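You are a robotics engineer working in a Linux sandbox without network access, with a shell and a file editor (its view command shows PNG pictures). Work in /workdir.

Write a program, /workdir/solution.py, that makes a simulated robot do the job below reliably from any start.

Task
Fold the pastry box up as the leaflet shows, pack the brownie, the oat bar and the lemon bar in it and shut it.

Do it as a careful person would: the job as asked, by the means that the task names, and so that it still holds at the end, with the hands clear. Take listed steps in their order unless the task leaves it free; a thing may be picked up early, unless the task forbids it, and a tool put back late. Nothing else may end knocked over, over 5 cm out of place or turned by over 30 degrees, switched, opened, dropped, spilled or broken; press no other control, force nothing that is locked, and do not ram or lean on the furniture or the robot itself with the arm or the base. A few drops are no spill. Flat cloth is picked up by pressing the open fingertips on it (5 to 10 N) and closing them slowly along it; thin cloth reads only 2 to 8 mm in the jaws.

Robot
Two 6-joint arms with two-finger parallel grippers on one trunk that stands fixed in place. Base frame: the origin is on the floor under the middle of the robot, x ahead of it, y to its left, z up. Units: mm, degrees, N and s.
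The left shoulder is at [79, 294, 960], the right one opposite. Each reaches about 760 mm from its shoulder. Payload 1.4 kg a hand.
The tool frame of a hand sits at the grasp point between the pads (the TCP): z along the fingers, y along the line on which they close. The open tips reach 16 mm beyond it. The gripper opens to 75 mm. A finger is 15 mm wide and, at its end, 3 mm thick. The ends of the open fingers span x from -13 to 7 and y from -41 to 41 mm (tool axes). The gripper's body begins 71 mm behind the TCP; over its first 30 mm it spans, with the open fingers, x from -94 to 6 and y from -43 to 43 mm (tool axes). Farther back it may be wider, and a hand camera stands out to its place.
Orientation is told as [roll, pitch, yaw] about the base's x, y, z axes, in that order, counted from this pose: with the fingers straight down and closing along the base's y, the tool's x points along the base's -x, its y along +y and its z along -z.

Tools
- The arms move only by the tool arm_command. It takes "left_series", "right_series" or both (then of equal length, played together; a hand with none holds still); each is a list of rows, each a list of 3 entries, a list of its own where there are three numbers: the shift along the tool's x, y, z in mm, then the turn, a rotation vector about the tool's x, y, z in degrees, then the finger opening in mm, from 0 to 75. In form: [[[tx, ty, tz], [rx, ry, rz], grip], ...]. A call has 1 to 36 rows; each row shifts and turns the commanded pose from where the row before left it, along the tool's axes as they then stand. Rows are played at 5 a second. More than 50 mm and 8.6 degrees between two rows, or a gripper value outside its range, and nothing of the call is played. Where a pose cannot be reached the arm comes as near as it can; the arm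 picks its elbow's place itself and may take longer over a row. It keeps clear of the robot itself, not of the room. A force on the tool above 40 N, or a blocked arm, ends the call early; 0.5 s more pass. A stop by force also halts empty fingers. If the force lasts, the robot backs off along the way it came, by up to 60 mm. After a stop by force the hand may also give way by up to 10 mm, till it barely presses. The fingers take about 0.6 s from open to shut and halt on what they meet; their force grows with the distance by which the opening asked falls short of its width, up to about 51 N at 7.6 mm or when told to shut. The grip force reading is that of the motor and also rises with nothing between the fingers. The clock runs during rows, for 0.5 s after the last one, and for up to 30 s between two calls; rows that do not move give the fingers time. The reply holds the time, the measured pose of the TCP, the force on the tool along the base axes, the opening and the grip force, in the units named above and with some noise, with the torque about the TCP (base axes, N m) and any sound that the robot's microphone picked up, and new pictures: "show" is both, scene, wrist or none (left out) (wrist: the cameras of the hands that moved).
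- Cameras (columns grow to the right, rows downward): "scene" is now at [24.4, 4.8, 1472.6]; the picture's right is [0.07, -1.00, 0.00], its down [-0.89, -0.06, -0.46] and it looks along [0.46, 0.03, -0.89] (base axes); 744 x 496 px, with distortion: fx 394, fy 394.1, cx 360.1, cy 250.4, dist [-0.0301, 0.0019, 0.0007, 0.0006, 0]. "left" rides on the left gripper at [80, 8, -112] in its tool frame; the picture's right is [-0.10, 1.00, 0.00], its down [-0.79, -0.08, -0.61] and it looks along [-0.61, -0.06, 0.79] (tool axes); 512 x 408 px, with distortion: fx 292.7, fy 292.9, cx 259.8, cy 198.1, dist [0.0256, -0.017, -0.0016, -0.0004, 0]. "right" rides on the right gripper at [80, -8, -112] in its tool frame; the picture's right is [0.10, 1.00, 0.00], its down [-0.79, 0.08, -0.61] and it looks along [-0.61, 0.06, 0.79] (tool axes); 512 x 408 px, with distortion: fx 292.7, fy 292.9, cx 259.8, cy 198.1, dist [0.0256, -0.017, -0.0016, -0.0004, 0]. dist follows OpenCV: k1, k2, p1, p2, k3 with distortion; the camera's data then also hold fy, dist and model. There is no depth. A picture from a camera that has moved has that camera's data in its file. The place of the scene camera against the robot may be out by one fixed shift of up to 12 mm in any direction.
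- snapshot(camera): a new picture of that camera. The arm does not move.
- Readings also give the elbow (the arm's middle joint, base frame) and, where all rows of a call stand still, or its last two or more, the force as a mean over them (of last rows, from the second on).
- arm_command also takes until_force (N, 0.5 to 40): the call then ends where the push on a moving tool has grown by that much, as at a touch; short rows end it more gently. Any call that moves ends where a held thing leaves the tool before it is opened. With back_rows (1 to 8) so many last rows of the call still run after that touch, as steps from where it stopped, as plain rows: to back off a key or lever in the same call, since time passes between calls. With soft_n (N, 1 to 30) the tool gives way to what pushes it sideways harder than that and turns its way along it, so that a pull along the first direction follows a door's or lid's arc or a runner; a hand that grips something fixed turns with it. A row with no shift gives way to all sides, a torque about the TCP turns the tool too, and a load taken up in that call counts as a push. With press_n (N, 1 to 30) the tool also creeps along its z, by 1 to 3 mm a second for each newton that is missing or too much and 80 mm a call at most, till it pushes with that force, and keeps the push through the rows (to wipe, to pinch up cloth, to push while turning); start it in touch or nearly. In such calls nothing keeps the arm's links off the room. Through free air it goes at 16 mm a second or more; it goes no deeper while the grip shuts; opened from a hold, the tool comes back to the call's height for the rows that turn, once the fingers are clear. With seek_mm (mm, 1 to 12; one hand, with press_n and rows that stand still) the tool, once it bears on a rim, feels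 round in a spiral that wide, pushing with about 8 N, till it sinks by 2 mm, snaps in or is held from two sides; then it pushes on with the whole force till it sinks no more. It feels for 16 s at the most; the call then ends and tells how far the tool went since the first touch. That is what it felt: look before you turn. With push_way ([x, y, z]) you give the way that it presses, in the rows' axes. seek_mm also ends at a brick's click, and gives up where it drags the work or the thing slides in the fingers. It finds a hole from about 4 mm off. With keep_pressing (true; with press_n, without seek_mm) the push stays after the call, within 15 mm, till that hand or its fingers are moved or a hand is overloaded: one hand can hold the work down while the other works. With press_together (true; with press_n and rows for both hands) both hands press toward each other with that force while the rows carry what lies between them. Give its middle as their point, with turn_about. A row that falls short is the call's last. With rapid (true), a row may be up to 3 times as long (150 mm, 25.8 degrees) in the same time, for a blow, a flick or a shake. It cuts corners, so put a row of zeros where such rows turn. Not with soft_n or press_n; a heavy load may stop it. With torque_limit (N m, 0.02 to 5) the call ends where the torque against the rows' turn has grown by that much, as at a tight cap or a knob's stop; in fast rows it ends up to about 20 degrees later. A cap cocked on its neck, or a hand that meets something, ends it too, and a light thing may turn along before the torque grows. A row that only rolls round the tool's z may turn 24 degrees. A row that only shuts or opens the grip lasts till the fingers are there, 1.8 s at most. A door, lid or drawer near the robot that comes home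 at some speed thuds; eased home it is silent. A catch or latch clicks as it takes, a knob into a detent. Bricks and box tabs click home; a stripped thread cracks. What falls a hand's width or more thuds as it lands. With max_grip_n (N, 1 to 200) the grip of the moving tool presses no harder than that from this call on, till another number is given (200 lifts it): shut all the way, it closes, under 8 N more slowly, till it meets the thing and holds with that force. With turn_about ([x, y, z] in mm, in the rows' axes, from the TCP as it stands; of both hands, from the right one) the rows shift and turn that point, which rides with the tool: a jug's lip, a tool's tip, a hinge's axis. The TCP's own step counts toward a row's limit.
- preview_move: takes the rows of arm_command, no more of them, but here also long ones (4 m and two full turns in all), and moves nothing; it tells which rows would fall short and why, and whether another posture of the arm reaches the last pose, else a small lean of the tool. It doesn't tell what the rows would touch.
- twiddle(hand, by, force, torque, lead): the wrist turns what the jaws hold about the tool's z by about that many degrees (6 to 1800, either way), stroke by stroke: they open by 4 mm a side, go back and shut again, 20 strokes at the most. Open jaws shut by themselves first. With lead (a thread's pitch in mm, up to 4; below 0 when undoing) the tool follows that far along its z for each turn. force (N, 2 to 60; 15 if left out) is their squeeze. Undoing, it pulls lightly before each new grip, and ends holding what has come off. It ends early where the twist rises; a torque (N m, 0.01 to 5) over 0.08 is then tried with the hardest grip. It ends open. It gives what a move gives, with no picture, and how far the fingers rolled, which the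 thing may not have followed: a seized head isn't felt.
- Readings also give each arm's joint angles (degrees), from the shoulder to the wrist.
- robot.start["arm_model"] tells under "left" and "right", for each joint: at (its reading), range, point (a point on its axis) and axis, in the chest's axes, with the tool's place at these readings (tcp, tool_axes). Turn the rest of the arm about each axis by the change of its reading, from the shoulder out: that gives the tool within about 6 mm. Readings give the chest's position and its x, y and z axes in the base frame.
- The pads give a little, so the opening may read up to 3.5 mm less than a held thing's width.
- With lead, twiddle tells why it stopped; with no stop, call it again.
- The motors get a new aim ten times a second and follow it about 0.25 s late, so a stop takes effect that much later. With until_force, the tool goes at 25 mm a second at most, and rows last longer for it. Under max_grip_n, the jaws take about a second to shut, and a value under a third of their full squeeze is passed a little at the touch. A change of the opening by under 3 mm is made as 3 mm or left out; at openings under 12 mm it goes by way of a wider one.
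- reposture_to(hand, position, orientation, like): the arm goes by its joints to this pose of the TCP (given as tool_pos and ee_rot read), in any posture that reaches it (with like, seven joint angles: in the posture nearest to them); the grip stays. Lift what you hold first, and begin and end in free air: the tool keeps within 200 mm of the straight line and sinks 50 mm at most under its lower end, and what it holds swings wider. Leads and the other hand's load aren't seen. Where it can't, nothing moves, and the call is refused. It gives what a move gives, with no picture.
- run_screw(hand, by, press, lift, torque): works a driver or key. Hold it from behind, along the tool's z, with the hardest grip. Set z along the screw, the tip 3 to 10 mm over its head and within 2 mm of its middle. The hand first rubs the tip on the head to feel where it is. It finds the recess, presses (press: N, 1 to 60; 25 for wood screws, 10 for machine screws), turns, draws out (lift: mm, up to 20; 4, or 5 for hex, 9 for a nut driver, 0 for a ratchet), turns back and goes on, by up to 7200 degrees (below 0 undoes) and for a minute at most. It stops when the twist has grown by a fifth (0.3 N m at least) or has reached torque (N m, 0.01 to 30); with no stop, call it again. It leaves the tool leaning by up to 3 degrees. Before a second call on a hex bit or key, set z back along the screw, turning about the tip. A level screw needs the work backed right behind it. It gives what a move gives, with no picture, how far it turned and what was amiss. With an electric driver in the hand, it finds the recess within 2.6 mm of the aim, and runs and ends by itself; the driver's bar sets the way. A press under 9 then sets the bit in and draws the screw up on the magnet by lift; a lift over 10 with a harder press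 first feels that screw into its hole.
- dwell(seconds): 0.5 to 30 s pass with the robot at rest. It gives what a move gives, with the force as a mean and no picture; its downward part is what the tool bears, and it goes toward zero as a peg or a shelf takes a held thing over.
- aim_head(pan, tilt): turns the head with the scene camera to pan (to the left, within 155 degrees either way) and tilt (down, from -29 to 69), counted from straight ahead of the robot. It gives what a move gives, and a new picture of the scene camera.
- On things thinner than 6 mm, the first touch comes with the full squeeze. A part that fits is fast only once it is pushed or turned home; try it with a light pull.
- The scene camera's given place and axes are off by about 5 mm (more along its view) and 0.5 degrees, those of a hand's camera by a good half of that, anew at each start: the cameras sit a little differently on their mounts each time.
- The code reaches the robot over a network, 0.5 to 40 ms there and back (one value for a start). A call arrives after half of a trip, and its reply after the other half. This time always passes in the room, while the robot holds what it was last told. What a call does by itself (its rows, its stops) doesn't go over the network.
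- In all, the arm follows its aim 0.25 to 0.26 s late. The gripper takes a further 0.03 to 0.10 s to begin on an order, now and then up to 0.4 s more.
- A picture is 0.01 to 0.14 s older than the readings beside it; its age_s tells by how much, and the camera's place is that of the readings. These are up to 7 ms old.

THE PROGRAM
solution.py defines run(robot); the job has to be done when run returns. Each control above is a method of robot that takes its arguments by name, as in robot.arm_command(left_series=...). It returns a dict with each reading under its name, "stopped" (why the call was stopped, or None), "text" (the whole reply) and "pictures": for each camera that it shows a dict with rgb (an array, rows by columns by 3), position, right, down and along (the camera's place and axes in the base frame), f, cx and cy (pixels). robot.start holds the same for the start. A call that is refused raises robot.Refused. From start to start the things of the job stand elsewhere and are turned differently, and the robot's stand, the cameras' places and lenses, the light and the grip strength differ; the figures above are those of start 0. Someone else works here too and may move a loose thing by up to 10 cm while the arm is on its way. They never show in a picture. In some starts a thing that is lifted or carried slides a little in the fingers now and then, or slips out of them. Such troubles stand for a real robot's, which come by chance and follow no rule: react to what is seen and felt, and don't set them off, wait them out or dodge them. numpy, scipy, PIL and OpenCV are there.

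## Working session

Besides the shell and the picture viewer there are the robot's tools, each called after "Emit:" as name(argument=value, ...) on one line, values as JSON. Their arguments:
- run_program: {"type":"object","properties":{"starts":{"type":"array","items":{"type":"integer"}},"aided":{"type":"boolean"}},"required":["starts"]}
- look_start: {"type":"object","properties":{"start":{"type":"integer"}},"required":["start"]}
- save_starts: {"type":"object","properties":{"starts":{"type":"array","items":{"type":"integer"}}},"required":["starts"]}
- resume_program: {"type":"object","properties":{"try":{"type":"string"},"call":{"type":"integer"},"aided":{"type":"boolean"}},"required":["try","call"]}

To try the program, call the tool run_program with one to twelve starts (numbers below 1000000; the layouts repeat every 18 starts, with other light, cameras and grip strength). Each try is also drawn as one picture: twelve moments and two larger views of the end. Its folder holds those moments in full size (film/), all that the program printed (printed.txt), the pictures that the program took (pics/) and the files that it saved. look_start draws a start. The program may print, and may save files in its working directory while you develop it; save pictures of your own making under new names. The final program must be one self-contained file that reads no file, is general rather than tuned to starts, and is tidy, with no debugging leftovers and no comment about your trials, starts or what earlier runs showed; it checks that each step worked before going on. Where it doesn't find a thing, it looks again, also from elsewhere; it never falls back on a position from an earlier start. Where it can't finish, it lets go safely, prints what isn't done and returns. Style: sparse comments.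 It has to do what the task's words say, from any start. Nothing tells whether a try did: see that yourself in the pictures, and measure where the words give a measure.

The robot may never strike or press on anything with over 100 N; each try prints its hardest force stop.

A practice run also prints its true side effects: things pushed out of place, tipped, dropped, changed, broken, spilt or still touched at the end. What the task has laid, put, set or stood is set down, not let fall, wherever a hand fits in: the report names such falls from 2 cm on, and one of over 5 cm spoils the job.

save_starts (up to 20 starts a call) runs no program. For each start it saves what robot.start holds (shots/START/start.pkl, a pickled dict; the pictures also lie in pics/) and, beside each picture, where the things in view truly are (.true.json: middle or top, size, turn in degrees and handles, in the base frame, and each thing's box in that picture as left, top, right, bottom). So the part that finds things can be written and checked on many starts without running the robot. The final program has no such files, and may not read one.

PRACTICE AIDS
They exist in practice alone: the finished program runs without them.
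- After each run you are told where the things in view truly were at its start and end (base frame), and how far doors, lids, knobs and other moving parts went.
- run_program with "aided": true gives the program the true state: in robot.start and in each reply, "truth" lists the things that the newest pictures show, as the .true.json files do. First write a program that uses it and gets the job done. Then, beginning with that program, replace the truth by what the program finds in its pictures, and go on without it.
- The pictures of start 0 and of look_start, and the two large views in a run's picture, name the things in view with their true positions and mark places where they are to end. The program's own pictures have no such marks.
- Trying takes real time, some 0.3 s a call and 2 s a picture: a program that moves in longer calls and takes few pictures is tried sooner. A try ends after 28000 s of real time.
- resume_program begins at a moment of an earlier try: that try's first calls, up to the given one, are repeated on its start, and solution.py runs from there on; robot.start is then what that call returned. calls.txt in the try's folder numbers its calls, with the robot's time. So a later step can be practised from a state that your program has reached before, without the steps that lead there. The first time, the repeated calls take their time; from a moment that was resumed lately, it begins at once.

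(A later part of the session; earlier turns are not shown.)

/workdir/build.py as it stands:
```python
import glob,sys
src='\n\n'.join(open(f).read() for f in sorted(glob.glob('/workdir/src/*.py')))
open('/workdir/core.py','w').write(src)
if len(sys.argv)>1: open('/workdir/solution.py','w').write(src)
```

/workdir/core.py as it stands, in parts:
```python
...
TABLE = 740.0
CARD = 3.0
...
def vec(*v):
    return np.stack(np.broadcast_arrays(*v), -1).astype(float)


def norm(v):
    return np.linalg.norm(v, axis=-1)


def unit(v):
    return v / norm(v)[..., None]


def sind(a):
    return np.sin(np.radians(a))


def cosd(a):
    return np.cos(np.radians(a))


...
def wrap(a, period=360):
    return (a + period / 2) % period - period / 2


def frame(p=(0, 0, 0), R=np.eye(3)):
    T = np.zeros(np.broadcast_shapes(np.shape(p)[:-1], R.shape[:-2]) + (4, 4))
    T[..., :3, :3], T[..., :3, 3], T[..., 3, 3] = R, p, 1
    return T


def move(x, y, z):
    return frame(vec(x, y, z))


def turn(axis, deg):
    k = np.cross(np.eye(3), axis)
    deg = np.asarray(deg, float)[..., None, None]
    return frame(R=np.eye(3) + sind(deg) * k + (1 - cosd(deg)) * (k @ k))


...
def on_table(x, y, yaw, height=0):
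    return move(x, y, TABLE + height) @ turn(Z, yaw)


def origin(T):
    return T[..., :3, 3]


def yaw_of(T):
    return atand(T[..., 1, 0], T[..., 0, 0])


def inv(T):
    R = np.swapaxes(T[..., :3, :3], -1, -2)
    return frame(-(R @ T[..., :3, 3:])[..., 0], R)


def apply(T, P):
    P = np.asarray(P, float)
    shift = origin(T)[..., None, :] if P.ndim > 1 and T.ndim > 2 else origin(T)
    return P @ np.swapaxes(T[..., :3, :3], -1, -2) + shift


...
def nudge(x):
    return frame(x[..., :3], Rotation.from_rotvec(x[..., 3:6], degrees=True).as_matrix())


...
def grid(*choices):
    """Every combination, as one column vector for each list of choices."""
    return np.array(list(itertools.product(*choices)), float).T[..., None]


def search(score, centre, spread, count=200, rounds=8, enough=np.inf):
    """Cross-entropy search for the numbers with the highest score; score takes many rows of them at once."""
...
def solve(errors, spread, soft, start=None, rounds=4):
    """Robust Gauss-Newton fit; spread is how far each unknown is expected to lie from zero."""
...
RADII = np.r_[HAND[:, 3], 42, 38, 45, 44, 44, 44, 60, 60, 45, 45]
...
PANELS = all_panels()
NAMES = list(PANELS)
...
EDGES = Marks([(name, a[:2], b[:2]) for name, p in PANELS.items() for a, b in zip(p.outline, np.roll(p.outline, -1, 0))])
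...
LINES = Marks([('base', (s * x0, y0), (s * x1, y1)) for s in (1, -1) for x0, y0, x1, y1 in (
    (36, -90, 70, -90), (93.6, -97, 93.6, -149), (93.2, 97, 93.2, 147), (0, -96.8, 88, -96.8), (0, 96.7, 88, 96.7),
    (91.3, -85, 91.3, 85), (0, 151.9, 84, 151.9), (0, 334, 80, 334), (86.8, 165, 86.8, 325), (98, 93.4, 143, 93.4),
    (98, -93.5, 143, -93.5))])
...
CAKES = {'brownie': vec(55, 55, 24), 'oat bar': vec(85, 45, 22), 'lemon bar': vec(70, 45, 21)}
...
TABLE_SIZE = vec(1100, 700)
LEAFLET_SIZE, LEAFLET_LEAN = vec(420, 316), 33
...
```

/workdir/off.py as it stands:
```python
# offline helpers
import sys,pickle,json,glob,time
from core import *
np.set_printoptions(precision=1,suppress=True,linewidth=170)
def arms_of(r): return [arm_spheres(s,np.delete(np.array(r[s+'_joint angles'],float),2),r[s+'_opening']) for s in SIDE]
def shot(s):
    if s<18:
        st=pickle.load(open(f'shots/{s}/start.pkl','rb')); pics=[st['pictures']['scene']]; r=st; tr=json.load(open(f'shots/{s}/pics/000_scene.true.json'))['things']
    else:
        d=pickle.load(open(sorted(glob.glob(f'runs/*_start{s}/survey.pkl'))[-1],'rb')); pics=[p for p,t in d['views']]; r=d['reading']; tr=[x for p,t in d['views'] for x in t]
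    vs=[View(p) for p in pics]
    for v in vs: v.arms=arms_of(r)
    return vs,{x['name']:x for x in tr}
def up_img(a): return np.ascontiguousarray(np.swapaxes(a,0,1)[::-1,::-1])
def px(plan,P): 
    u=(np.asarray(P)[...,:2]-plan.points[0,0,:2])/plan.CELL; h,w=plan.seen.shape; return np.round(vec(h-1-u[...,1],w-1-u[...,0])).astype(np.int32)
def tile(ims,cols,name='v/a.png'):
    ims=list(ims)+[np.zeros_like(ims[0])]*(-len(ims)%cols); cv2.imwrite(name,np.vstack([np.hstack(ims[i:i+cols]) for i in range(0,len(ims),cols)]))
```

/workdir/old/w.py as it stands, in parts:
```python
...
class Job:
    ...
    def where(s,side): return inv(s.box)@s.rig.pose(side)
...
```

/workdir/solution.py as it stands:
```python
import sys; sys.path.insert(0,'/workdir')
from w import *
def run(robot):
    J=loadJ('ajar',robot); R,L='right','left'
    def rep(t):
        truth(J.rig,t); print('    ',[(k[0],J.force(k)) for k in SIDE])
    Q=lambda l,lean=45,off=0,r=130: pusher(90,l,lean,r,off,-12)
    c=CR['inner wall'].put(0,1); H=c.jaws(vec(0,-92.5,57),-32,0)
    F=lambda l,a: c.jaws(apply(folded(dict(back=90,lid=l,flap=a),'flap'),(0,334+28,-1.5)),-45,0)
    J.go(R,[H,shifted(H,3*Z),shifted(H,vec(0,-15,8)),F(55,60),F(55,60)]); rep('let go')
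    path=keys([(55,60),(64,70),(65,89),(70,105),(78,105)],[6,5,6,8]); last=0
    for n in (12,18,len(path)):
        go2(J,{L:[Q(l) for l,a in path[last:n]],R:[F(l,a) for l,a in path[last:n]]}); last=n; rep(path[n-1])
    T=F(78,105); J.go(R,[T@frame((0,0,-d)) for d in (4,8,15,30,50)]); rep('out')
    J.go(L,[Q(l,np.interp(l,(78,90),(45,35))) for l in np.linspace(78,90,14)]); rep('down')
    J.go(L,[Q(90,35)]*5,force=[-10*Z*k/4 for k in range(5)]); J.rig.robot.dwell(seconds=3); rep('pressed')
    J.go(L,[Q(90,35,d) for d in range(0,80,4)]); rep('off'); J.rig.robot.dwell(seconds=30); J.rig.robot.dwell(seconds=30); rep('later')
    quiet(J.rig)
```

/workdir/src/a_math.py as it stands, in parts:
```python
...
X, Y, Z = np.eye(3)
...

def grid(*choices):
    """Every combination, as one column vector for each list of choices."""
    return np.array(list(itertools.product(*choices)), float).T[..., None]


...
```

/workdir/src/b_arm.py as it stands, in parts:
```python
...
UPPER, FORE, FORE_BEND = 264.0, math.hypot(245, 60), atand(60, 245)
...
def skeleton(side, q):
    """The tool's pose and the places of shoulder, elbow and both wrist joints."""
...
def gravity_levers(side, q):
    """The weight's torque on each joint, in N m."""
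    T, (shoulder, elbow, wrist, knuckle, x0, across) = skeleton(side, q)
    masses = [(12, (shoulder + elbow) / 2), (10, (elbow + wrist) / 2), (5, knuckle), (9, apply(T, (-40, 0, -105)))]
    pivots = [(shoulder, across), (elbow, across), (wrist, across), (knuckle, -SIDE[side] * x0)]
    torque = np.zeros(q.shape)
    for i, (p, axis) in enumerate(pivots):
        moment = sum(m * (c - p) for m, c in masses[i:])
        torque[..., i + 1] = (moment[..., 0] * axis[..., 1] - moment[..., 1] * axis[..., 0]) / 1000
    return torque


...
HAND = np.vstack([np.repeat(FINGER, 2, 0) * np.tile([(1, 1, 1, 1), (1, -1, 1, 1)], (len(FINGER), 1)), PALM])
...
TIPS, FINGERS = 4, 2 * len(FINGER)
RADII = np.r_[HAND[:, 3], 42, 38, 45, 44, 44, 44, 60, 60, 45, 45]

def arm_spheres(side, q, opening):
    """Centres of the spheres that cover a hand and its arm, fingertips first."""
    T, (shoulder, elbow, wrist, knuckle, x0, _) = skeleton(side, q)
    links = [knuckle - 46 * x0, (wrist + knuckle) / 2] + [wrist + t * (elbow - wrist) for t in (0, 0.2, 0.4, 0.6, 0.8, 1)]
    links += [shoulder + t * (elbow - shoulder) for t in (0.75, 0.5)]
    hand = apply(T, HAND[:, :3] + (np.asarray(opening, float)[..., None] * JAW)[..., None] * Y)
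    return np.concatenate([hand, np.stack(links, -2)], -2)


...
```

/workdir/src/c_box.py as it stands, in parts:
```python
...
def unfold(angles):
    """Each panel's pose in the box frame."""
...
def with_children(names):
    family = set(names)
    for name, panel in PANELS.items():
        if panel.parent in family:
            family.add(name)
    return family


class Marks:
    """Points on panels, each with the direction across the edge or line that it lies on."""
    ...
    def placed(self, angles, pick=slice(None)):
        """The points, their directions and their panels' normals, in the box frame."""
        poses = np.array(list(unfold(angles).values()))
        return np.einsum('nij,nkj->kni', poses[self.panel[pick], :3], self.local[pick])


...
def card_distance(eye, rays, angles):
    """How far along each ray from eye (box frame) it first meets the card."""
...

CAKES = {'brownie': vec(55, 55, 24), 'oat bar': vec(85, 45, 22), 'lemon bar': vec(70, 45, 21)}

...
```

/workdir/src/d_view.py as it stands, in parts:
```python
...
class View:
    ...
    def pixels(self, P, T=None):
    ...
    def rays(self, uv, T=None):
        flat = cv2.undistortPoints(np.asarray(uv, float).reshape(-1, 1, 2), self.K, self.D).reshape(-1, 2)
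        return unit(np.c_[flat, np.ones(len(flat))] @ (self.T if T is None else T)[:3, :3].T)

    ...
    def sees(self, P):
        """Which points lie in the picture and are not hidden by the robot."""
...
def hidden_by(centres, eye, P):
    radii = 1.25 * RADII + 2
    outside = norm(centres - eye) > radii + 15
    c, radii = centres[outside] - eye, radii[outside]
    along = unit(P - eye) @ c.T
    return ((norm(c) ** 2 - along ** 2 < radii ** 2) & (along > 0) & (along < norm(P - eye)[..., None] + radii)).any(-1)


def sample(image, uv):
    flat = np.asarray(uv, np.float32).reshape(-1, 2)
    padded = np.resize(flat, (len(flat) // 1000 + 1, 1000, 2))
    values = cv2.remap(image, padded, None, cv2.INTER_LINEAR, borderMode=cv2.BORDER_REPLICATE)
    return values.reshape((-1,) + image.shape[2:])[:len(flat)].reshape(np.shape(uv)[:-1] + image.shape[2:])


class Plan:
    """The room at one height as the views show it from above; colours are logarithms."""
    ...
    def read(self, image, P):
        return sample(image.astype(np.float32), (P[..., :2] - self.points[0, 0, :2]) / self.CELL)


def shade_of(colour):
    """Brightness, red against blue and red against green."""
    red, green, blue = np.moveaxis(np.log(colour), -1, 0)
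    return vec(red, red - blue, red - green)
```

View /workdir/v/a.png

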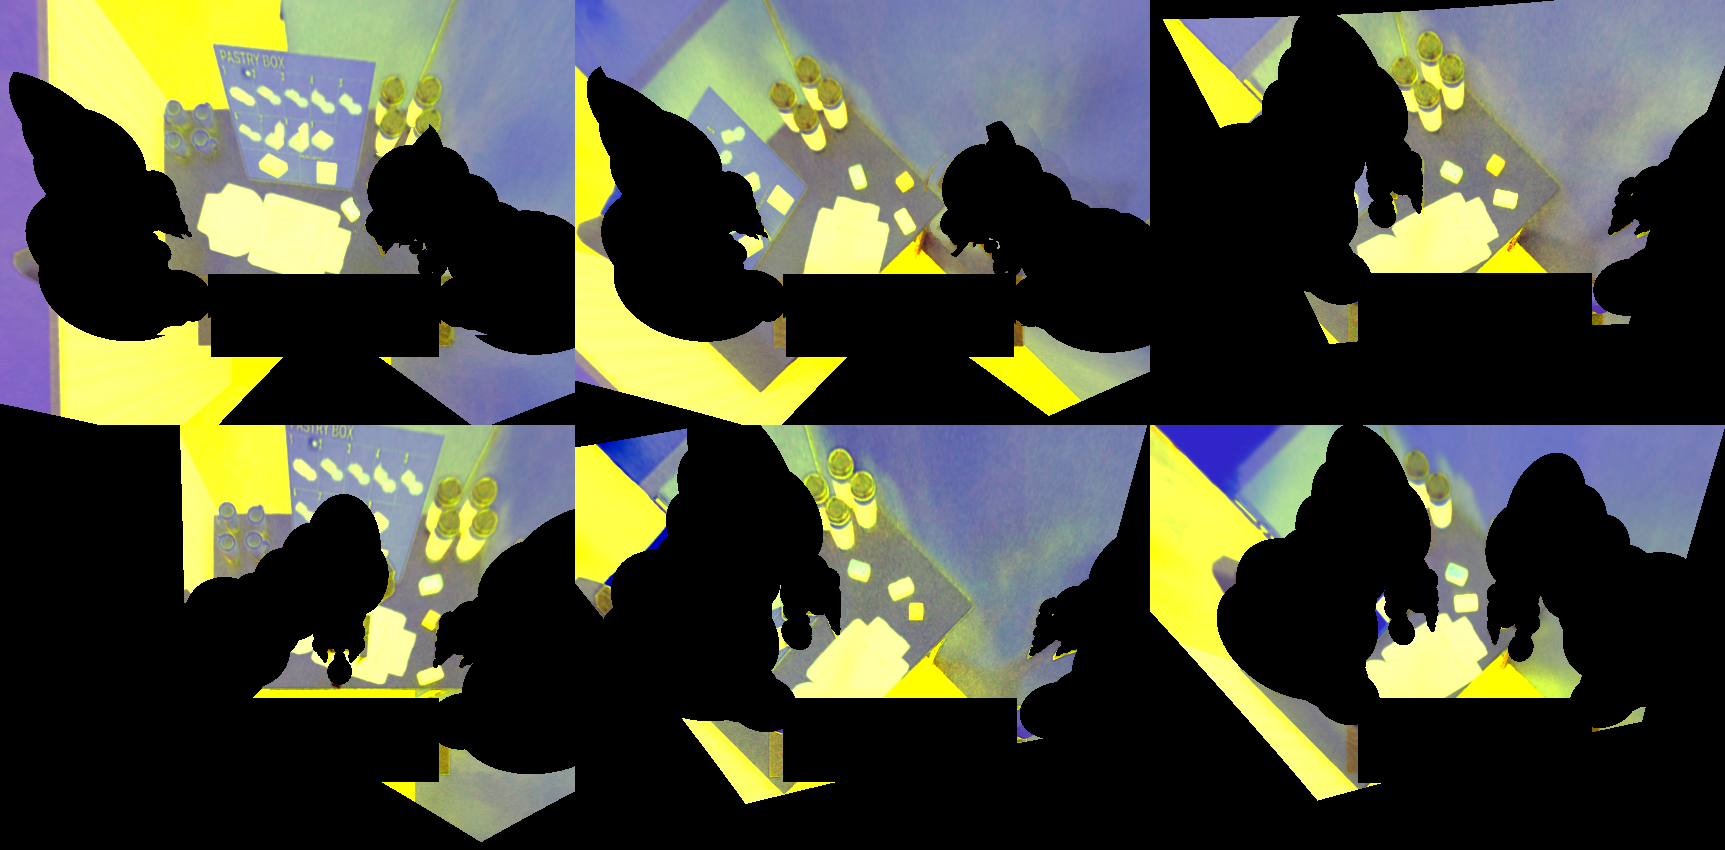

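```bash
cd /workdir && sed -i 's/radii = 1.25 \* RADII + 2/radii = 1.05 * RADII + 4/' src/d_view.py && cat > src/e_find.py <<'E'
# ---------------------------------------------------------------- finding the box

def find_box(views, angles, guess=None):
    """Coarse pose of the box: its outline laid over the card's colour, seen from above."""
    plan = Plan(views)
    light, tint = plan.shade[..., 0], plan.shade[..., 1]
    near = plan.seen & (norm(plan.points - (400, 0, TABLE)) < 380) & (light > 3.9)
    grey, brown = np.percentile(tint[near], [25, 93])
    card = np.clip((tint - grey) / (brown - grey), 0, 1)
    card[light < np.median(light[near & (card > 0.8)]) - 0.9] = 0.2
    card = np.where(plan.seen, card - 0.35, 0).astype(np.float32)
    eye, half = origin(views[0].T), 115
    centre = vec(400, 0, TABLE) if guess is None else origin(guess)
    far = norm(plan.points - centre)[half:-half, half:-half] > (450 if guess is None else 180)
    best = None
    for yaw in np.arange(0, 360, 3) if guess is None else yaw_of(guess) + np.arange(-45, 46, 3):
        shape = np.zeros((2 * half + 1,) * 2, np.uint8)
        for name, T in unfold(angles).items():
            P = apply(on_table(*centre[:2], yaw) @ T, PANELS[name].outline)
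            P = eye + (P - eye) * (TABLE - eye[2]) / (P[:, 2:] - eye[2])
            cv2.fillPoly(shape, [np.round((P - centre)[:, :2] / plan.CELL + half).astype(np.int32)], 1)
        ring = cv2.dilate(shape, np.ones((13, 13), np.uint8)) - shape
        score = cv2.matchTemplate(card, (shape / shape.sum() - ring / ring.sum()).astype(np.float32), cv2.TM_CCORR)
        score[far] = -1
        _, peak, _, (i, j) = cv2.minMaxLoc(score)
        if best is None or peak > best[0]:
            best = peak, on_table(*plan.points[j + half, i + half, :2], yaw)
    return best[1]


class Match:
    """Where the box's outline (and the flat blank's lines) show within reach pixels of where they are expected.

    T is the camera's pose in the box frame.
    """

    def __init__(self, view, T, angles, reach, lines=False, names=NAMES):
        self.view, self.expected, self.parts = view, 0, []
        self.steps = np.arange(-reach, reach + 0.01, 0.5)
        for marks in (EDGES, LINES) if lines else (EDGES,):
            pick = np.flatnonzero(np.isin(marks.panel, [NAMES.index(n) for n in names]))
            P, out, normal = marks.placed(angles, pick)
            seen = view.sees(apply(view.T @ inv(T), P)) & view.inside(view.pixels(P, T), 6)
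            if seen.sum() > 2:
                self.add(marks, T, angles, pick[seen], P[seen], out[seen], normal[seen])

    def add(self, marks, T, angles, pick, P, out, normal):
        view = self.view
        uv = view.pixels(P, T)
        along = view.pixels(P + np.cross(normal, out), T) - uv
        n = unit(along[:, ::-1] * (1, -1) + 1e-9)
        scale = ((view.pixels(P + out, T) - uv) * n).sum(1)
        n *= np.where(scale < 0, -1, 1)[:, None]
        lift = np.full(len(P), CARD / 2)
        if marks is EDGES:
            lift *= np.sign(((view.pixels(P + normal, T) - uv) * n).sum(1))
        uv = view.pixels(P + lift[:, None] * normal, T)
        if marks is EDGES:
            def covered(d):
                return np.isfinite(card_distance(origin(T), view.rays(uv + d * n, T), angles))

            keep = ~covered(1.5) & ~covered(4) & ~covered(8) & covered(-3)
            pick, lift, uv, n, along = (a[keep] for a in (pick, lift, uv, n, along))
            self.expected += len(pick)
            gain, least = self.edge_gain(uv, n), 0.2
        else:
            gain, least = self.line_gain(uv, n, np.maximum(2.5, 4 * abs(scale))[:, None]), 0.025
        k, i = gain.argmax(1), np.arange(len(pick))
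        ok = (gain[i, k] > least) & (k > 0) & (k < len(self.steps) - 1)
        k = np.clip(k, 1, len(self.steps) - 2)
        a, b, c = gain[i, k - 1], gain[i, k], gain[i, k + 1]
        found = uv + n * (self.steps[k] + 0.25 * (a - c) / np.minimum(a - 2 * b + c, -1e-6))[:, None]
        weight = np.sqrt(np.minimum(norm(along) / 0.5, 1)) * (1 if marks is EDGES else 0.5)
        self.parts.append((marks, pick[ok], lift[ok], found[ok], n[ok] * weight[ok, None]))

    def profile(self, image, uv, n, offset):
        return sample(image, uv[:, None] + (self.steps + offset)[..., None] * n[:, None])

    def edge_gain(self, uv, n):
        (warm_in, warm_out), (red_in, red_out), (tint_in, tint_out) = (
            [self.profile(image, uv, n, s * d) for s in (-1, 1)]
            for image, d in ((self.view.warm, 1), (self.view.red, 3), (self.view.tint, 3)))
        return (warm_in - warm_out) / (0.35 * red_in + 8) * (red_out > 0.3 * red_in) * (tint_in - tint_out > 0.22)

    def line_gain(self, uv, n, width):
        left, a, b, c, right = (self.profile(self.view.red, uv, n, d * width) for d in (-1, -0.25, 0, 0.25, 1))
        tint = np.minimum(*(self.profile(self.view.tint, uv, n, d * width) for d in (-1, 1)))
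        on_card = tint > np.median(sample(self.view.tint, uv)) - 0.2
        return ((left + right) / 2 - (a + b + c) / 3) / (np.minimum(left, right) + 1) * on_card

    def errors(self, T, angles):
        errors = [np.zeros(0)]
        for marks, pick, lift, found, n in self.parts:
            P, _, normal = marks.placed(angles, pick)
            errors.append(((self.view.pixels(P + lift[:, None] * normal, T) - found) * n).sum(1))
        return np.concatenate(errors)


def fit_box(views, box, angles, loose=None, spread=(30, 30, 10), reaches=(8, 5, 3, 3)):
    """Fits the box's place and the loose angles (name: how far off it may be) to the views.

    Gives the pose, the angles, and the share and number of the outline's points that agree.
    """
    loose = loose or {}

    def state(x):
        changed = {name: angles.get(name, 0) + d for name, d in zip(loose, x[3:])}
        return move(x[0], x[1], 0) @ box @ turn(Z, x[2]), {**angles, **changed}

    def errors(x):
        pose, folds = state(x)
        return np.concatenate([m.errors(inv(pose) @ m.view.T, folds) for m in matches])

    x = np.zeros(3 + len(loose))
    for reach in reaches:
        pose, folds = state(x)
        matches = [Match(v, inv(pose) @ v.T, folds, reach * (1 if v.joints is None else 2.5)) for v in views]
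        x = solve(errors, np.r_[spread, list(loose.values())], reach / 4, x)
    agree = int((abs(errors(x)) < 1.3).sum())
    return *state(x), agree / max(sum(m.expected for m in matches), 1), agree


def best_angles(views, box, angles, choices):
    """Of these choices of angles, the one whose outline the views bear out most."""
    names = with_children(choices[0])

    def support(choice):
        folds = {**angles, **choice}
        matches = [Match(v, inv(box) @ v.T, folds, 4 if v.joints is None else 10, names=names) for v in views]
        errors = np.concatenate([m.errors(inv(box) @ m.view.T, folds) / (1 if m.view.joints is None else 2.5) for m in matches])
        return np.exp(-(errors / 2.5) ** 2).sum() - 0.3 * sum(m.expected for m in matches)

    return {**angles, **max(choices, key=support)}


def locate_camera(view, T, reaches=(28, 28, 14, 7, 3)):
    """The camera's pose over the flat blank from the guess T, the whitening matrix of its error, and the points used."""
    x = np.zeros(6)
    for reach in reaches:
        match = Match(view, T @ nudge(x), {}, reach, lines=True)
        x = solve(lambda y: match.errors(T @ nudge(y), {}), [12] * 3 + [4] * 3, reach / 4, x)
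    T = T @ nudge(x)
    e = match.errors(T, {})
    J = np.array([(match.errors(T @ nudge(d), {}) - e) / 1e-3 for d in np.eye(6) * 1e-3]).T[abs(e) < 0.7]
    cover = np.linalg.inv(J.T @ J / 0.8 ** 2 + 1e-4 * np.eye(6))
    if view.joints is not None:
        cover += np.diag([0.45 ** 2] * 3 + [0.12 ** 2] * 3)
    return T, np.linalg.inv(np.linalg.cholesky(cover)), len(J)


# ---------------------------------------------------------------- finding the other things

def near_to(shade, wanted, tolerance):
    return np.exp(-0.5 * (((shade - wanted) / tolerance) ** 2).sum(-1) ** 2)


def find_table(plan, box):
    """The table's frame and the shade of its top."""
    P = apply(inv(box), plan.points)
    beside = np.maximum(abs(P[..., 0]) - 147, abs(P[..., 1] - 85) - 297)
    ring = plan.shade[plan.seen & (beside > -20) & (beside < 60)]
    grey = ring[near_to(ring[::5, None], ring[::5], (0.15, 0.03, 0.02)).sum(1).argmax() * 5]
    worth = np.where(beside > 0, 1.4 * near_to(plan.shade, grey, (0.3, 0.05, 0.035)) - 0.4, 0)
    use = plan.seen & (np.indices(worth.shape).sum(0) % 7 == 0) & (norm(plan.points - (350, 100, TABLE)) < 850)
    points, worth = plan.points[use].astype(np.float32), worth[use].astype(np.float32)

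    def score(x):
        Q = abs(apply(inv(on_table(*x.T)).astype(np.float32), points))
        inside = np.minimum(TABLE_SIZE[0] / 2 - Q[..., 0], TABLE_SIZE[1] / 2 - Q[..., 1])
        return np.clip(inside / 8 + 0.5, 0, 1) @ worth

    start = vec(*apply(box, (150, 50, 0))[:2], yaw_of(box))
    x, _ = search(score, start, (120, 120, 25), 100, 22)
    return on_table(x[0], x[1], x[2] - 90) @ move(0, -TABLE_SIZE[1] / 2, 0), grey


def find_leaflet(plan, eye, table, grey):
    """The frame at the middle of the leaflet's foot."""
    d = plan.shade - grey
    white = np.clip((d[..., 0] - 0.25) / 0.2, 0, 1) * (d[..., 1] < 0.2)
    worth = np.where(plan.seen, white - 0.5, 0)
    x, y = (a[:, 0] for a in grid(np.arange(-236, 237, 8), np.arange(-28, 150, 8)))
    depth = np.minimum(LEAFLET_SIZE[0] / 2 - abs(x), y)
    x, y, sign = (a[depth < 30] for a in (x, y, np.sign(depth)))
    face = apply(turn(X, 90 - LEAFLET_LEAN), vec(x, y, 0))

    def pose(x):
        return table @ move(x[..., 0], x[..., 1], 0) @ turn(Z, x[..., 2])

    def score(x):
        P = apply(pose(x), face)
        return plan.read(worth, eye + (P - eye) * (TABLE - eye[2]) / (P[..., 2:] - eye[2])) @ sign

    x, support = search(score, vec(60, 350, 0), (80, 50, 9), 400, 14)
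    return pose(x), support / len(sign)


CAKE_SHADES = {'brownie': ((-0.6, 0.36, 0.25), (0.45, 0.22, 0.13)), 'oat bar': ((0.35, 1.1, 0.4), (0.55, 0.38, 0.15)),
               'lemon bar': ((0.6, 0.55, 0.1), (0.45, 0.28, 0.055))}


def find_cake(views, name, grey, allowed, floor=0):
    """The pose of a cake's foot and how well its colour fills that place; allowed tells where it may lie."""
    size = CAKES[name]
    plan = Plan(views, floor + 0.7 * size[2])
    like = near_to(plan.shade - grey, *CAKE_SHADES[name]) * plan.seen * allowed(plan.points)
    blob = cv2.blur(like, (9, 9)) - 0.7 * cv2.blur(like, (31, 31))
    centre = plan.points[np.unravel_index(blob.argmax(), blob.shape)]
    view = max(views, key=lambda v: v.sees(centre + vec(*grid((-35, 0, 35), (-35, 0, 35)), 0)[:, 0]).sum())
    P = centre + vec(*grid(np.arange(-80, 81, 2.5), np.arange(-80, 81, 2.5)), 0)[:, 0]
    P = P[view.sees(P)]
    worth = near_to(shade_of(sample(view.colour, view.pixels(P))) - grey, *CAKE_SHADES[name]) - 0.3

    def inside(x):
        block = inv(on_table(*x.T, floor + size[2] / 2))
        start = apply(block, origin(view.T))[:, None]
        way = apply(block, P) - start
        a, b = (-size / 2 - start) / way, (size / 2 - start) / way
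        return np.clip((np.maximum(a, b).min(-1) - np.minimum(a, b).max(-1)) * norm(way) / 4 + 0.5, 0, 1)

    x, _ = search(lambda x: inside(x) @ worth, vec(*centre[:2], 0), (8, 8, 50), 60, 12)
    filled = inside(x[None])[0] @ (worth + 0.3) * 2.5 ** 2 / (size[0] * size[1])
    return on_table(*x, floor), filled
E
python3 build.py; cat > t1.py <<'E'
from off import *
ims=[]
for s in map(int,sys.argv[1:]):
    vs,t=shot(s)
    if s>17: vs=vs[:1]+shot(s-18)[0][:0]
    t0=time.time(); b=t['pastry box']
    B=find_box(vs,{}); B,_,share,n=fit_box(vs,B,{},reaches=(12,8,4,3)); t1=time.time(); p=Plan(vs)
    tb,grey=find_table(p,B); t2=time.time(); L,sup=find_leaflet(p,origin(vs[0].T),tb,grey); t3=time.time()
    print(s,'box',origin(B)[:2]-b['centre'][:2],round(wrap(yaw_of(B)-b['yaw']),1),round(share,2),n,'table',origin(tb)[:2],round(yaw_of(tb),1),'leaf',origin(inv(tb)@L)[:2],round(yaw_of(inv(tb)@L)),round(sup,2),end=' ')
    if 'box leaflet' in t: l=t['box leaflet']; print('err',apply(inv(L),l['centre'])[:2],round(wrap(yaw_of(L)-l['yaw'])),end=' ')
    im=np.clip(np.exp(p.shade[...,:1]-vec(p.shade[...,1],p.shade[...,2],0))*1.3,0,255).astype(np.uint8); im=up_img(im)
    def poly(P,c): cv2.polylines(im,[px(p,P)],True,c,1)
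    poly(apply(tb,[(-550,0,0),(550,0,0),(550,700,0),(-550,700,0)]),(0,255,0)); poly(apply(L,[(-210,0,0),(210,0,0),(210,20,0),(-210,20,0)]),(255,255,0))
    def allowed(P):
        Q=apply(inv(tb),P); return (abs(Q[...,0])<540)&(Q[...,1]>10)&(Q[...,1]<450)
    for k in CAKES:
        T,f=find_cake(vs,k,grey,allowed); poly(apply(T,CAKES[k]*[(-.5,-.5,0),(.5,-.5,0),(.5,.5,0),(-.5,.5,0)]),(255,0,255))
        print(k[0],'%.1f'%f,(origin(T)[:2]-t[k]['centre'][:2]).round(),round(wrap(yaw_of(T)-t[k]['yaw'],90 if k=='brownie' else 180)),end=' ') if k in t else print(k[0],'%.1f -'%f,end=' ')
    print('| %.1f %.1f %.1f %.1f'%(t1-t0,t2-t1,t3-t2,time.time()-t3)); ims.append(im[60:,90:480])
tile(ims,4)
E
python3 t1.py 19 20 24 0 7 11 15 16
```

```text
19 box [9.1 1.4] -0.3 0.99 350 table [120.  -98.4] -31.0 leaf [549.7 272.2] 20 0.33 b 0.0 [-600.  722.] -12 o 0.0 [-80. 192.] -25 l 0.9 [17. -1.] 8 | 1.0 0.6 0.2 1.4
20 box [-4.8  2. ] 1.3 0.76 148 table [ 391.3 -372.1] -4.0 leaf [-72.6 854. ] -29 0.3 err [ 4.4 93.9] 1 b 1.0 [-3. 10.] -9 o 0.8 [2. 9.] -7 l 0.4 [-222.  -78.] -14 | 0.8 0.5 0.2 2.0
24 box [-12.5   0.4] -0.5 0.91 220 table [ 530.9 -527.6] 7.9 leaf [293.2 917.3] 29 0.31 err [-119.3  214.8] 80 b 0.0 [-241. -301.] 22 o 0.0 [-409. -264.] -66 l 0.0 [ -67. -310.] 36 | 0.8 0.6 0.2 1.2
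0 box [-3.4 -5.9] -0.5 0.94 230 table [ 530.2 -432.8] 5.8 leaf [167.9 634.3] -3 0.16 b 0.9 [-5. -7.] 11 o 0.9 [-5. -5.] -2 l 0.1 [-181. -118.] -63 | 0.8 0.5 0.2 1.7
7 box [-4.2  4.5] 0.2 0.99 192 table [597.7 260.9] 165.8 leaf [121.1 246.2] 46 0.11 b 1.3 [457. 589.] 28 o 0.0 [589. 248.] 51 l 0.4 [-240.  505.] 2 | 0.7 0.3 0.2 1.5
11 box [-11.5   6.4] -0.0 0.87 204 table [ 534.4 -450.7] 1.8 leaf [137.7 683.7] -1 0.16 b 0.9 [-15.   6.] -5 o 0.9 [-11.   6.] -17 l 0.7 [-319. -147.] 63 | 0.7 0.4 0.2 1.8
15 box [ 9.1 -1.5] -0.5 0.51 135 table [ -59.6 -703.2] -71.7 leaf [183.2 561.4] 19 0.1 b 0.0 [-415.  140.] -19 o 0.0 [-308.  105.] 47 l 0.0 [-384.  258.] 34 | 0.7 0.4 0.2 1.6
16 box [-1.9 -3.2] -0.2 0.83 252 table [147.1 524.4] -130.1 leaf [204.6 363. ] 24 0.11 b 0.0 [-129.   88.] 26 o 0.0 [ 71. 538.] -45 l 0.1 [-245.  334.] 17 | 0.8 0.6 0.2 1.0/workdir/core.py:760: RuntimeWarning: divide by zero encountered in divide
  a, b = (-size / 2 - start) / way, (size / 2 - start) / way
```

View /workdir/v/a.png

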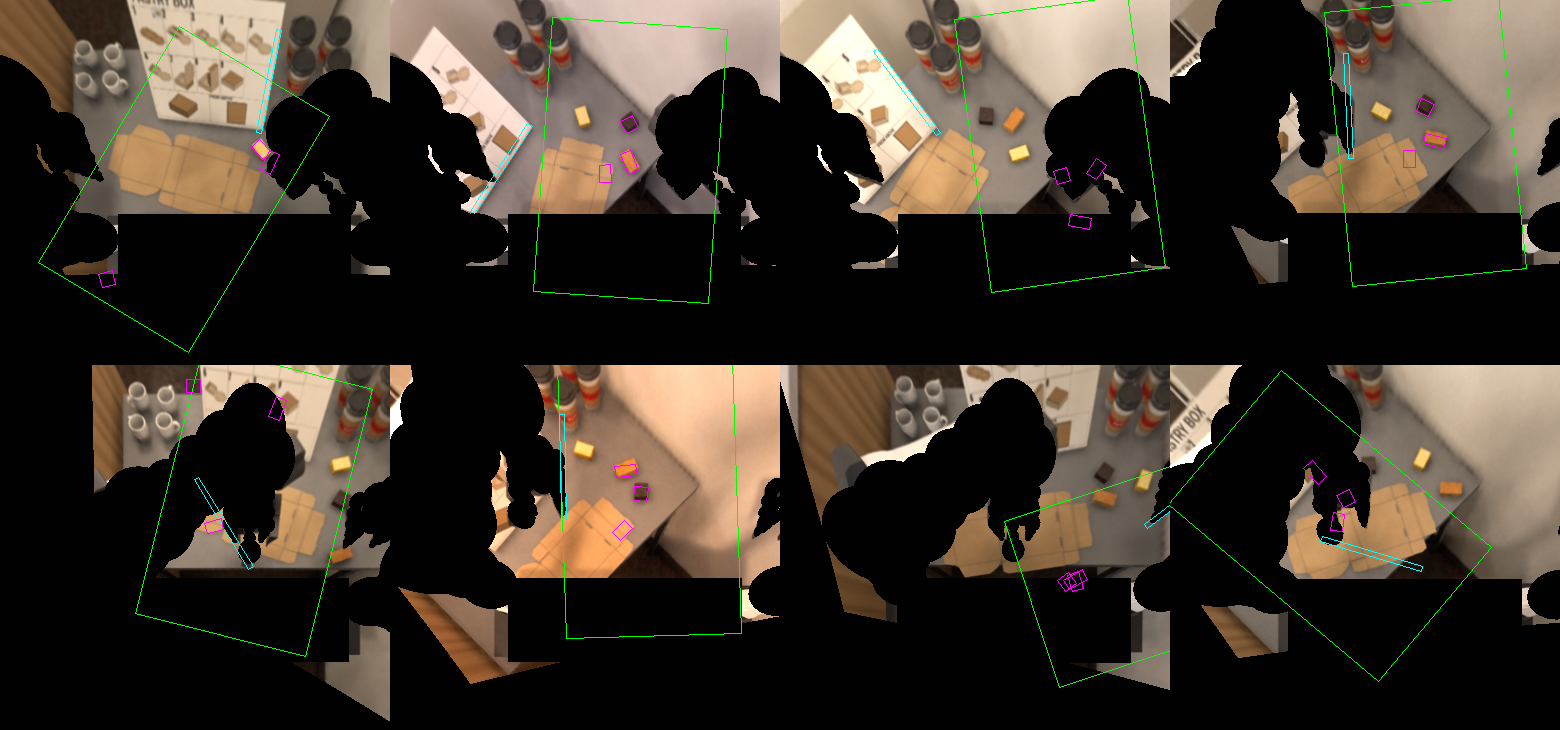

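```bash
cd /workdir && python3 - <<'E'
from off import *
ims=[]
for s,crop in ((20,(330,60,744,400)),(7,(0,0,744,400)),(3,(100,30,700,380))):
    vs,t=shot(s); v=vs[0]; k=2; im=cv2.resize(np.clip(v.rgb[...,::-1]*1.4,0,255).astype(np.uint8),None,fx=k,fy=k,interpolation=cv2.INTER_CUBIC)
    g=vec(*np.meshgrid(np.arange(0,744,0.5),np.arange(0,496,0.5))); r=v.rays(g.reshape(-1,2)); eye=origin(v.T); m=np.zeros(len(r),bool)
    for c in v.arms:
        for p,rad in zip(c-eye,RADII): m|=(p@p-(r@p)**2<rad**2)
    cs,_=cv2.findContours(m.reshape(g.shape[:2]).astype(np.uint8),cv2.RETR_LIST,cv2.CHAIN_APPROX_NONE); cv2.drawContours(im,cs,-1,(0,255,0),1)
    x0,y0,x1,y1=[c*k for c in crop]; c=im[y0:y1,x0:x1]; ims.append(cv2.resize(c,(c.shape[1]*440//c.shape[0],440),interpolation=cv2.INTER_AREA))
cv2.imwrite('v/a.png',np.hstack(ims))
E
```

```text
(no output)
```

View /workdir/v/a.png

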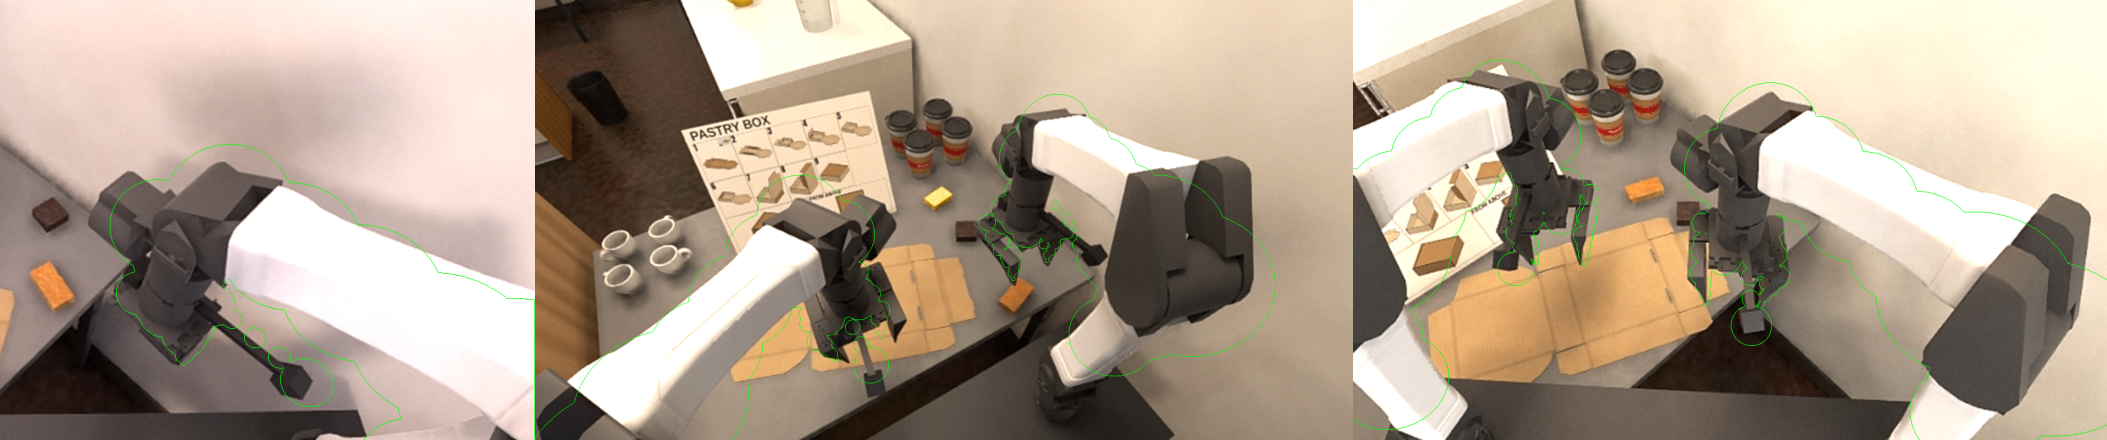

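```bash
cd /workdir && python3 - <<'E'
import re
p='src/b_arm.py'; s=open(p).read()
s=s.replace("RADII = np.r_[HAND[:, 3], 42, 38, 45, 44, 44, 44, 60, 60, 45, 45]","RADII = np.r_[HAND[:, 3], 42, 36, 44, 38, 38, 40, 52, 56, 56, 42, 42]")
s=s.replace("""    T, (shoulder, elbow, wrist, knuckle, x0, _) = skeleton(side, q)
    links = [knuckle - 46 * x0, (wrist + knuckle) / 2] + [wrist + t * (elbow - wrist) for t in (0, 0.2, 0.4, 0.6, 0.8, 1)]
    links += [shoulder + t * (elbow - shoulder) for t in (0.75, 0.5)]
""","""    T, (shoulder, elbow, wrist, knuckle, x0, across) = skeleton(side, q)
    bulge = elbow + 60 * (sind(FORE_BEND) * (wrist - elbow) + cosd(FORE_BEND) * np.cross(wrist - elbow, across)) / FORE
    links = [knuckle - 60 * x0, knuckle] + [wrist + t * (bulge - wrist) for t in (0, 0.18, 0.36, 0.54, 0.74, 0.95)]
    links += [shoulder + t * (elbow - shoulder) for t in (1, 0.72, 0.48)]
""")
open(p,'w').write(s)
p='src/e_find.py'; s=open(p).read()
s=s.replace("start = vec(*apply(box, (150, 50, 0))[:2], yaw_of(box))","start = vec(*apply(box, (150, 50, 0))[:2], yaw_of(box) - 90)").replace("return on_table(x[0], x[1], x[2] - 90) @","return on_table(*x) @")
s=s.replace("way = apply(block, P) - start\n","way = apply(block, P) - start + 1e-9\n")
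open(p,'w').write(s)
E
python3 build.py; python3 t1.py 19 20 24 0 7 11 15 16
```

```text
19 box [9.1 1.4] -0.3 0.99 350 table [-34.6 341. ] -115.6 leaf [-49.8 619.6] 10 0.22 b 0.0 [-143.  869.] 35 o 0.0 [-251. 1123.] 66 l 0.2 [ 34. 532.] 10 | 0.8 0.6 0.2 1.2
20 box [-4.8  2. ] 1.3 0.76 148 table [ 169.1 -116.3] -8.5 leaf [117.6 625.6] -25 0.32 err [ 4.8 93.8] 1 b 1.0 [-3. 10.] -9 o 0.8 [2. 9.] -7 l 0.9 [-2.  9.] 1 | 0.6 0.4 0.2 1.7
24 box [-12.5   0.4] -0.5 0.91 221 table [ 133.4 -122.5] -17.1 leaf [ 84.1 629.9] -26 0.34 err [ 6.9 98.2] 0 b 0.8 [-14.  -0.] 7 o 0.9 [-11.  -1.] 8 l 0.9 [-9. -0.] 3 | 0.7 0.7 0.2 1.9
0 box [-3.4 -5.9] -0.5 0.94 232 table [ 147.6 -126.7] -84.8 leaf [ 99.6 662.9] -57 0.15 b 0.0 [-167.  283.] -31 o 0.9 [-5. -5.] -2 l 0.2 [-128.  -34.] -49 | 0.7 0.4 0.2 1.7
7 box [-4.2  4.4] 0.2 1.0 204 table [168.3  -0.5] -104.7 leaf [-35.2 537.4] 11 0.14 b 0.7 [-1. -3.] -13 o 0.8 [-4.  3.] 9 l 0.6 [-138.  211.] 78 | 0.7 0.3 0.2 1.4
11 box [-11.5   6.4] -0.0 0.87 205 table [172.2 -96.3] -88.8 leaf [ 34.8 666.6] -52 0.16 b 0.9 [-15.   6.] -6 o 0.9 [-18.   7.] 0 l 0.8 [-301. -145.] -22 | 0.7 0.5 0.2 1.7
15 box [ 8.8 -1.5] -0.4 0.62 215 table [176.8 -30.8] -102.9 leaf [ 39.4 505.2] 58 0.16 b 0.0 [-409.  142.] -8 o 0.9 [11. -4.] -13 l 0.0 [-58. 419.] 6 | 0.8 0.4 0.2 1.4
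16 box [-1.2 -6.2] -0.2 0.72 230 table [189.7  67.2] -44.4 leaf [146.2 299.6] 15 0.12 b 0.3 [-15.   1.] -1 o 0.9 [-4. -3.] -7 l 0.9 [ 2. -2.] 1 | 0.7 0.4 0.2 1.6
```

View /workdir/v/a.png

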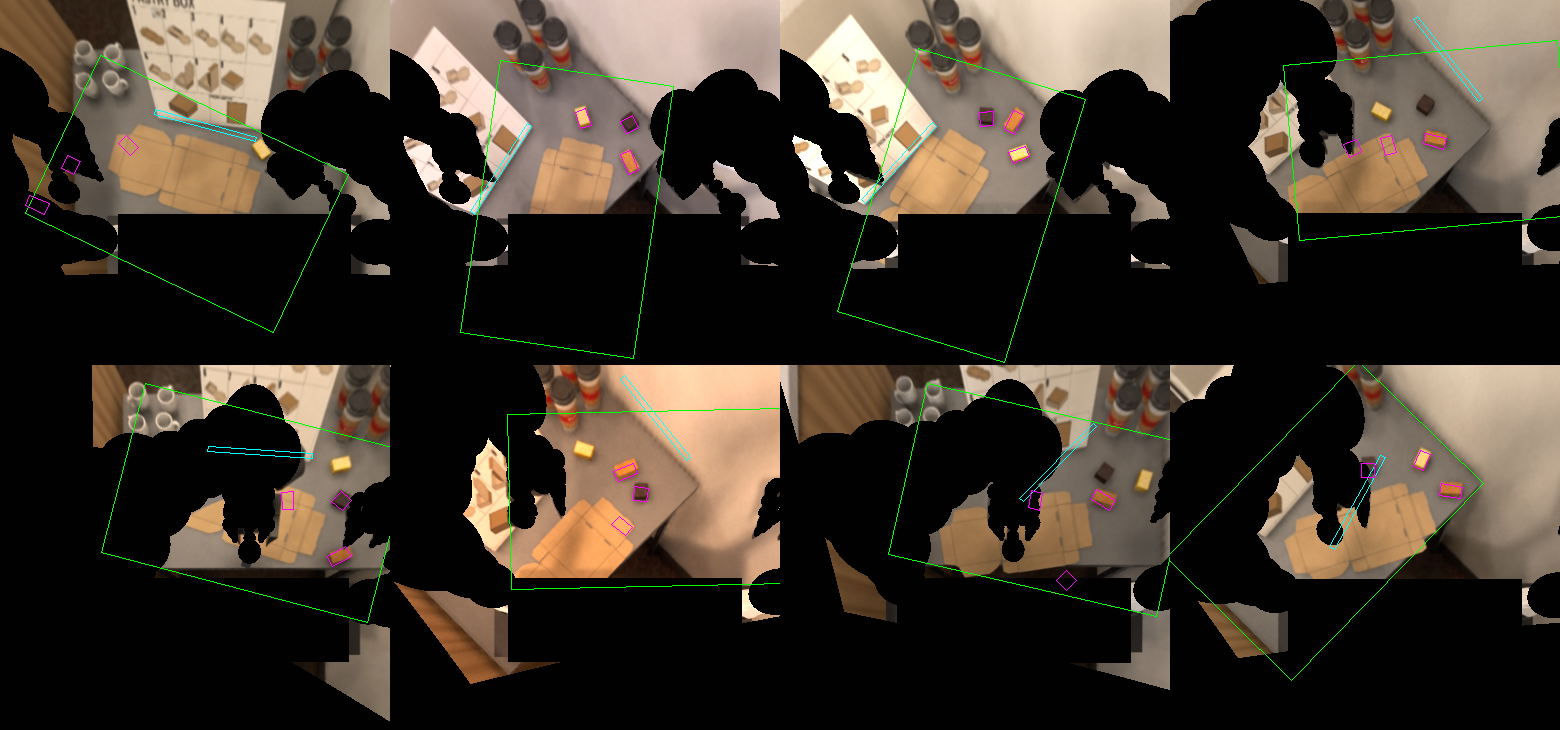

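```bash
cd /workdir && python3 - <<'E'
p='src/e_find.py'; s=open(p).read()
a=s.index("    worth = np.where(beside > 0, 1.4"); b=s.index("def find_leaflet")
s=s[:a]+'''    top = near_to(plan.shade, grey, (0.3, 0.05, 0.035))
    top, other = (cv2.blur(a * plan.seen * (beside > 0), (3, 3)) for a in (top, 1 - top))
    w, d = TABLE_SIZE
    corners = np.array([(-w / 2, 0), (w / 2, 0), (w / 2, d), (-w / 2, d)])
    rim = Marks([('base', a, b) for a, b in zip(corners, np.roll(corners, -1, 0))], 25).local[..., :3]
    area = vec(*grid(np.arange(-w / 2 + 40, w / 2, 85), np.arange(40, d, 88), 0 * X[:1]))[:, 0]

    def score(x, band=9):
        T = on_table(*x.T)
        inner, outer = (apply(T, rim[:, 0] + s * band * rim[:, 1]) for s in (-1, 1))
        edges = plan.read(top, inner) * (plan.read(other, outer) - plan.read(top, outer))
        return edges.sum(1) + plan.read(top, apply(T, area)).sum(1)

    found = []
    for yaw in yaw_of(box) - 90 + np.arange(-48, 49, 3):
        x, y = grid(np.arange(-300, 300, 20), np.arange(-380, -40, 20))[..., 0]
        x = vec(*apply(on_table(*origin(box)[:2], yaw), vec(x, y, 0)).T[:2], yaw)
        scores = score(x, 18)
        found.append((scores.max(), *x[scores.argmax()]))
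    return on_table(*search(score, max(found)[1:], (12, 12, 2), 150)[0]), grey


'''+s[b:]
s=s.replace("vec(*grid(np.arange(-w / 2 + 40, w / 2, 85), np.arange(40, d, 88), 0 * X[:1]))[:, 0]","lattice(np.arange(-w / 2 + 40, w / 2, 85), np.arange(40, d, 88))")
s=s.replace("""        x, y = grid(np.arange(-300, 300, 20), np.arange(-380, -40, 20))[..., 0]
        x = vec(*apply(on_table(*origin(box)[:2], yaw), vec(x, y, 0)).T[:2], yaw)
""","""        x = apply(on_table(*origin(box)[:2], yaw), lattice(np.arange(-300, 300, 20), np.arange(-380, -40, 20)))
        x[:, 2] = yaw
""")
s=s.replace("x, y = (a[:, 0] for a in grid(np.arange(-236, 237, 8), np.arange(-28, 150, 8)))","x, y, _ = lattice(np.arange(-236, 237, 8), np.arange(-28, 150, 8)).T")
s=s.replace("vec(*grid((-35, 0, 35), (-35, 0, 35)), 0)[:, 0]","lattice((-35, 0, 35), (-35, 0, 35))").replace("vec(*grid(np.arange(-80, 81, 2.5), np.arange(-80, 81, 2.5)), 0)[:, 0]","lattice(np.arange(-80, 81, 2.5), np.arange(-80, 81, 2.5))")
open(p,'w').write(s)
p='src/a_math.py'; s=open(p).read()
s=s.replace('''def grid(*choices):
    """Every combination, as one column vector for each list of choices."""
    return np.array(list(itertools.product(*choices)), float).T[..., None]
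''','''def combinations(*choices):
    return np.array(list(itertools.product(*choices)), float)


def lattice(x, y, z=0):
    return combinations(x, y, [z])
''')
open(p,'w').write(s)
E
python3 build.py; python3 t1.py 19 20 24 0 7 11 15 16
```

```text
19 box [9.1 1.4] -0.3 0.99 350 table [174.   71.2] -88.2 leaf [-17.2 391.3] -8 0.35 b 0.1 [ 67. 431.] -6 o 0.0 [-53. 191.] 0 l 0.9 [21. -3.] 1 | 0.8 0.4 0.2 1.4
20 box [-4.8  2. ] 1.3 0.76 148 table [262.3  16.8] -41.5 leaf [-224.   427.1] 8 0.32 err [ 4.6 93.8] 1 b 1.0 [-3. 10.] -9 o 0.8 [2. 9.] -7 l 0.9 [-2.  9.] 1 | 0.6 0.4 0.1 1.7
24 box [-12.5   0.4] -0.5 0.91 221 table [288.8 -91. ] -40.1 leaf [-266.8  488.7] -3 0.34 err [ 6.9 98.2] 0 b 0.8 [-14.  -0.] 7 o 0.9 [-11.  -1.] 8 l 0.9 [-9. -0.] 3 | 0.6 0.4 0.1 1.6
0 box [-3.4 -5.9] -0.5 0.94 232 table [ 176.9 -224.3] -88.2 leaf [ -9.9 604. ] -50 0.15 b 0.9 [-6. -6.] 9 o 0.9 [-5. -5.] -2 l 0.9 [ 3. -7.] -10 | 0.6 0.4 0.2 1.5
7 box [-4.2  4.4] 0.2 1.0 204 table [ 245.2 -114.5] -89.6 leaf [-14.7 454.1] -6 0.15 b 0.7 [ 1. -4.] -13 o 0.8 [-4.  3.] 9 l 0.9 [-1.  3.] 4 | 0.6 0.3 0.2 1.4
11 box [-11.5   6.4] -0.0 0.87 205 table [ 209.4 -137.8] -88.3 leaf [ -3.8 632.1] -52 0.16 b 0.9 [-15.   6.] -6 o 0.9 [-12.   6.] -14 l 0.8 [-301. -145.] -22 | 0.6 0.4 0.1 1.7
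15 box [ 8.8 -1.5] -0.4 0.62 215 table [ 260.2 -146.3] -89.8 leaf [ 35.7 397.2] 45 0.16 b 0.9 [ 8. -4.] 6 o 0.9 [11. -4.] -13 l 0.9 [ 19. -12.] -1 | 0.6 0.4 0.1 1.6
16 box [-1.2 -6.2] -0.2 0.72 230 table [  53.6 -104. ] -41.8 leaf [134.6 441.3] -10 0.12 b 0.4 [-322. -346.] -19 o 0.9 [-4. -3.] -7 l 0.9 [ 1. -2.] 0 | 0.6 0.5 0.1 1.6
```

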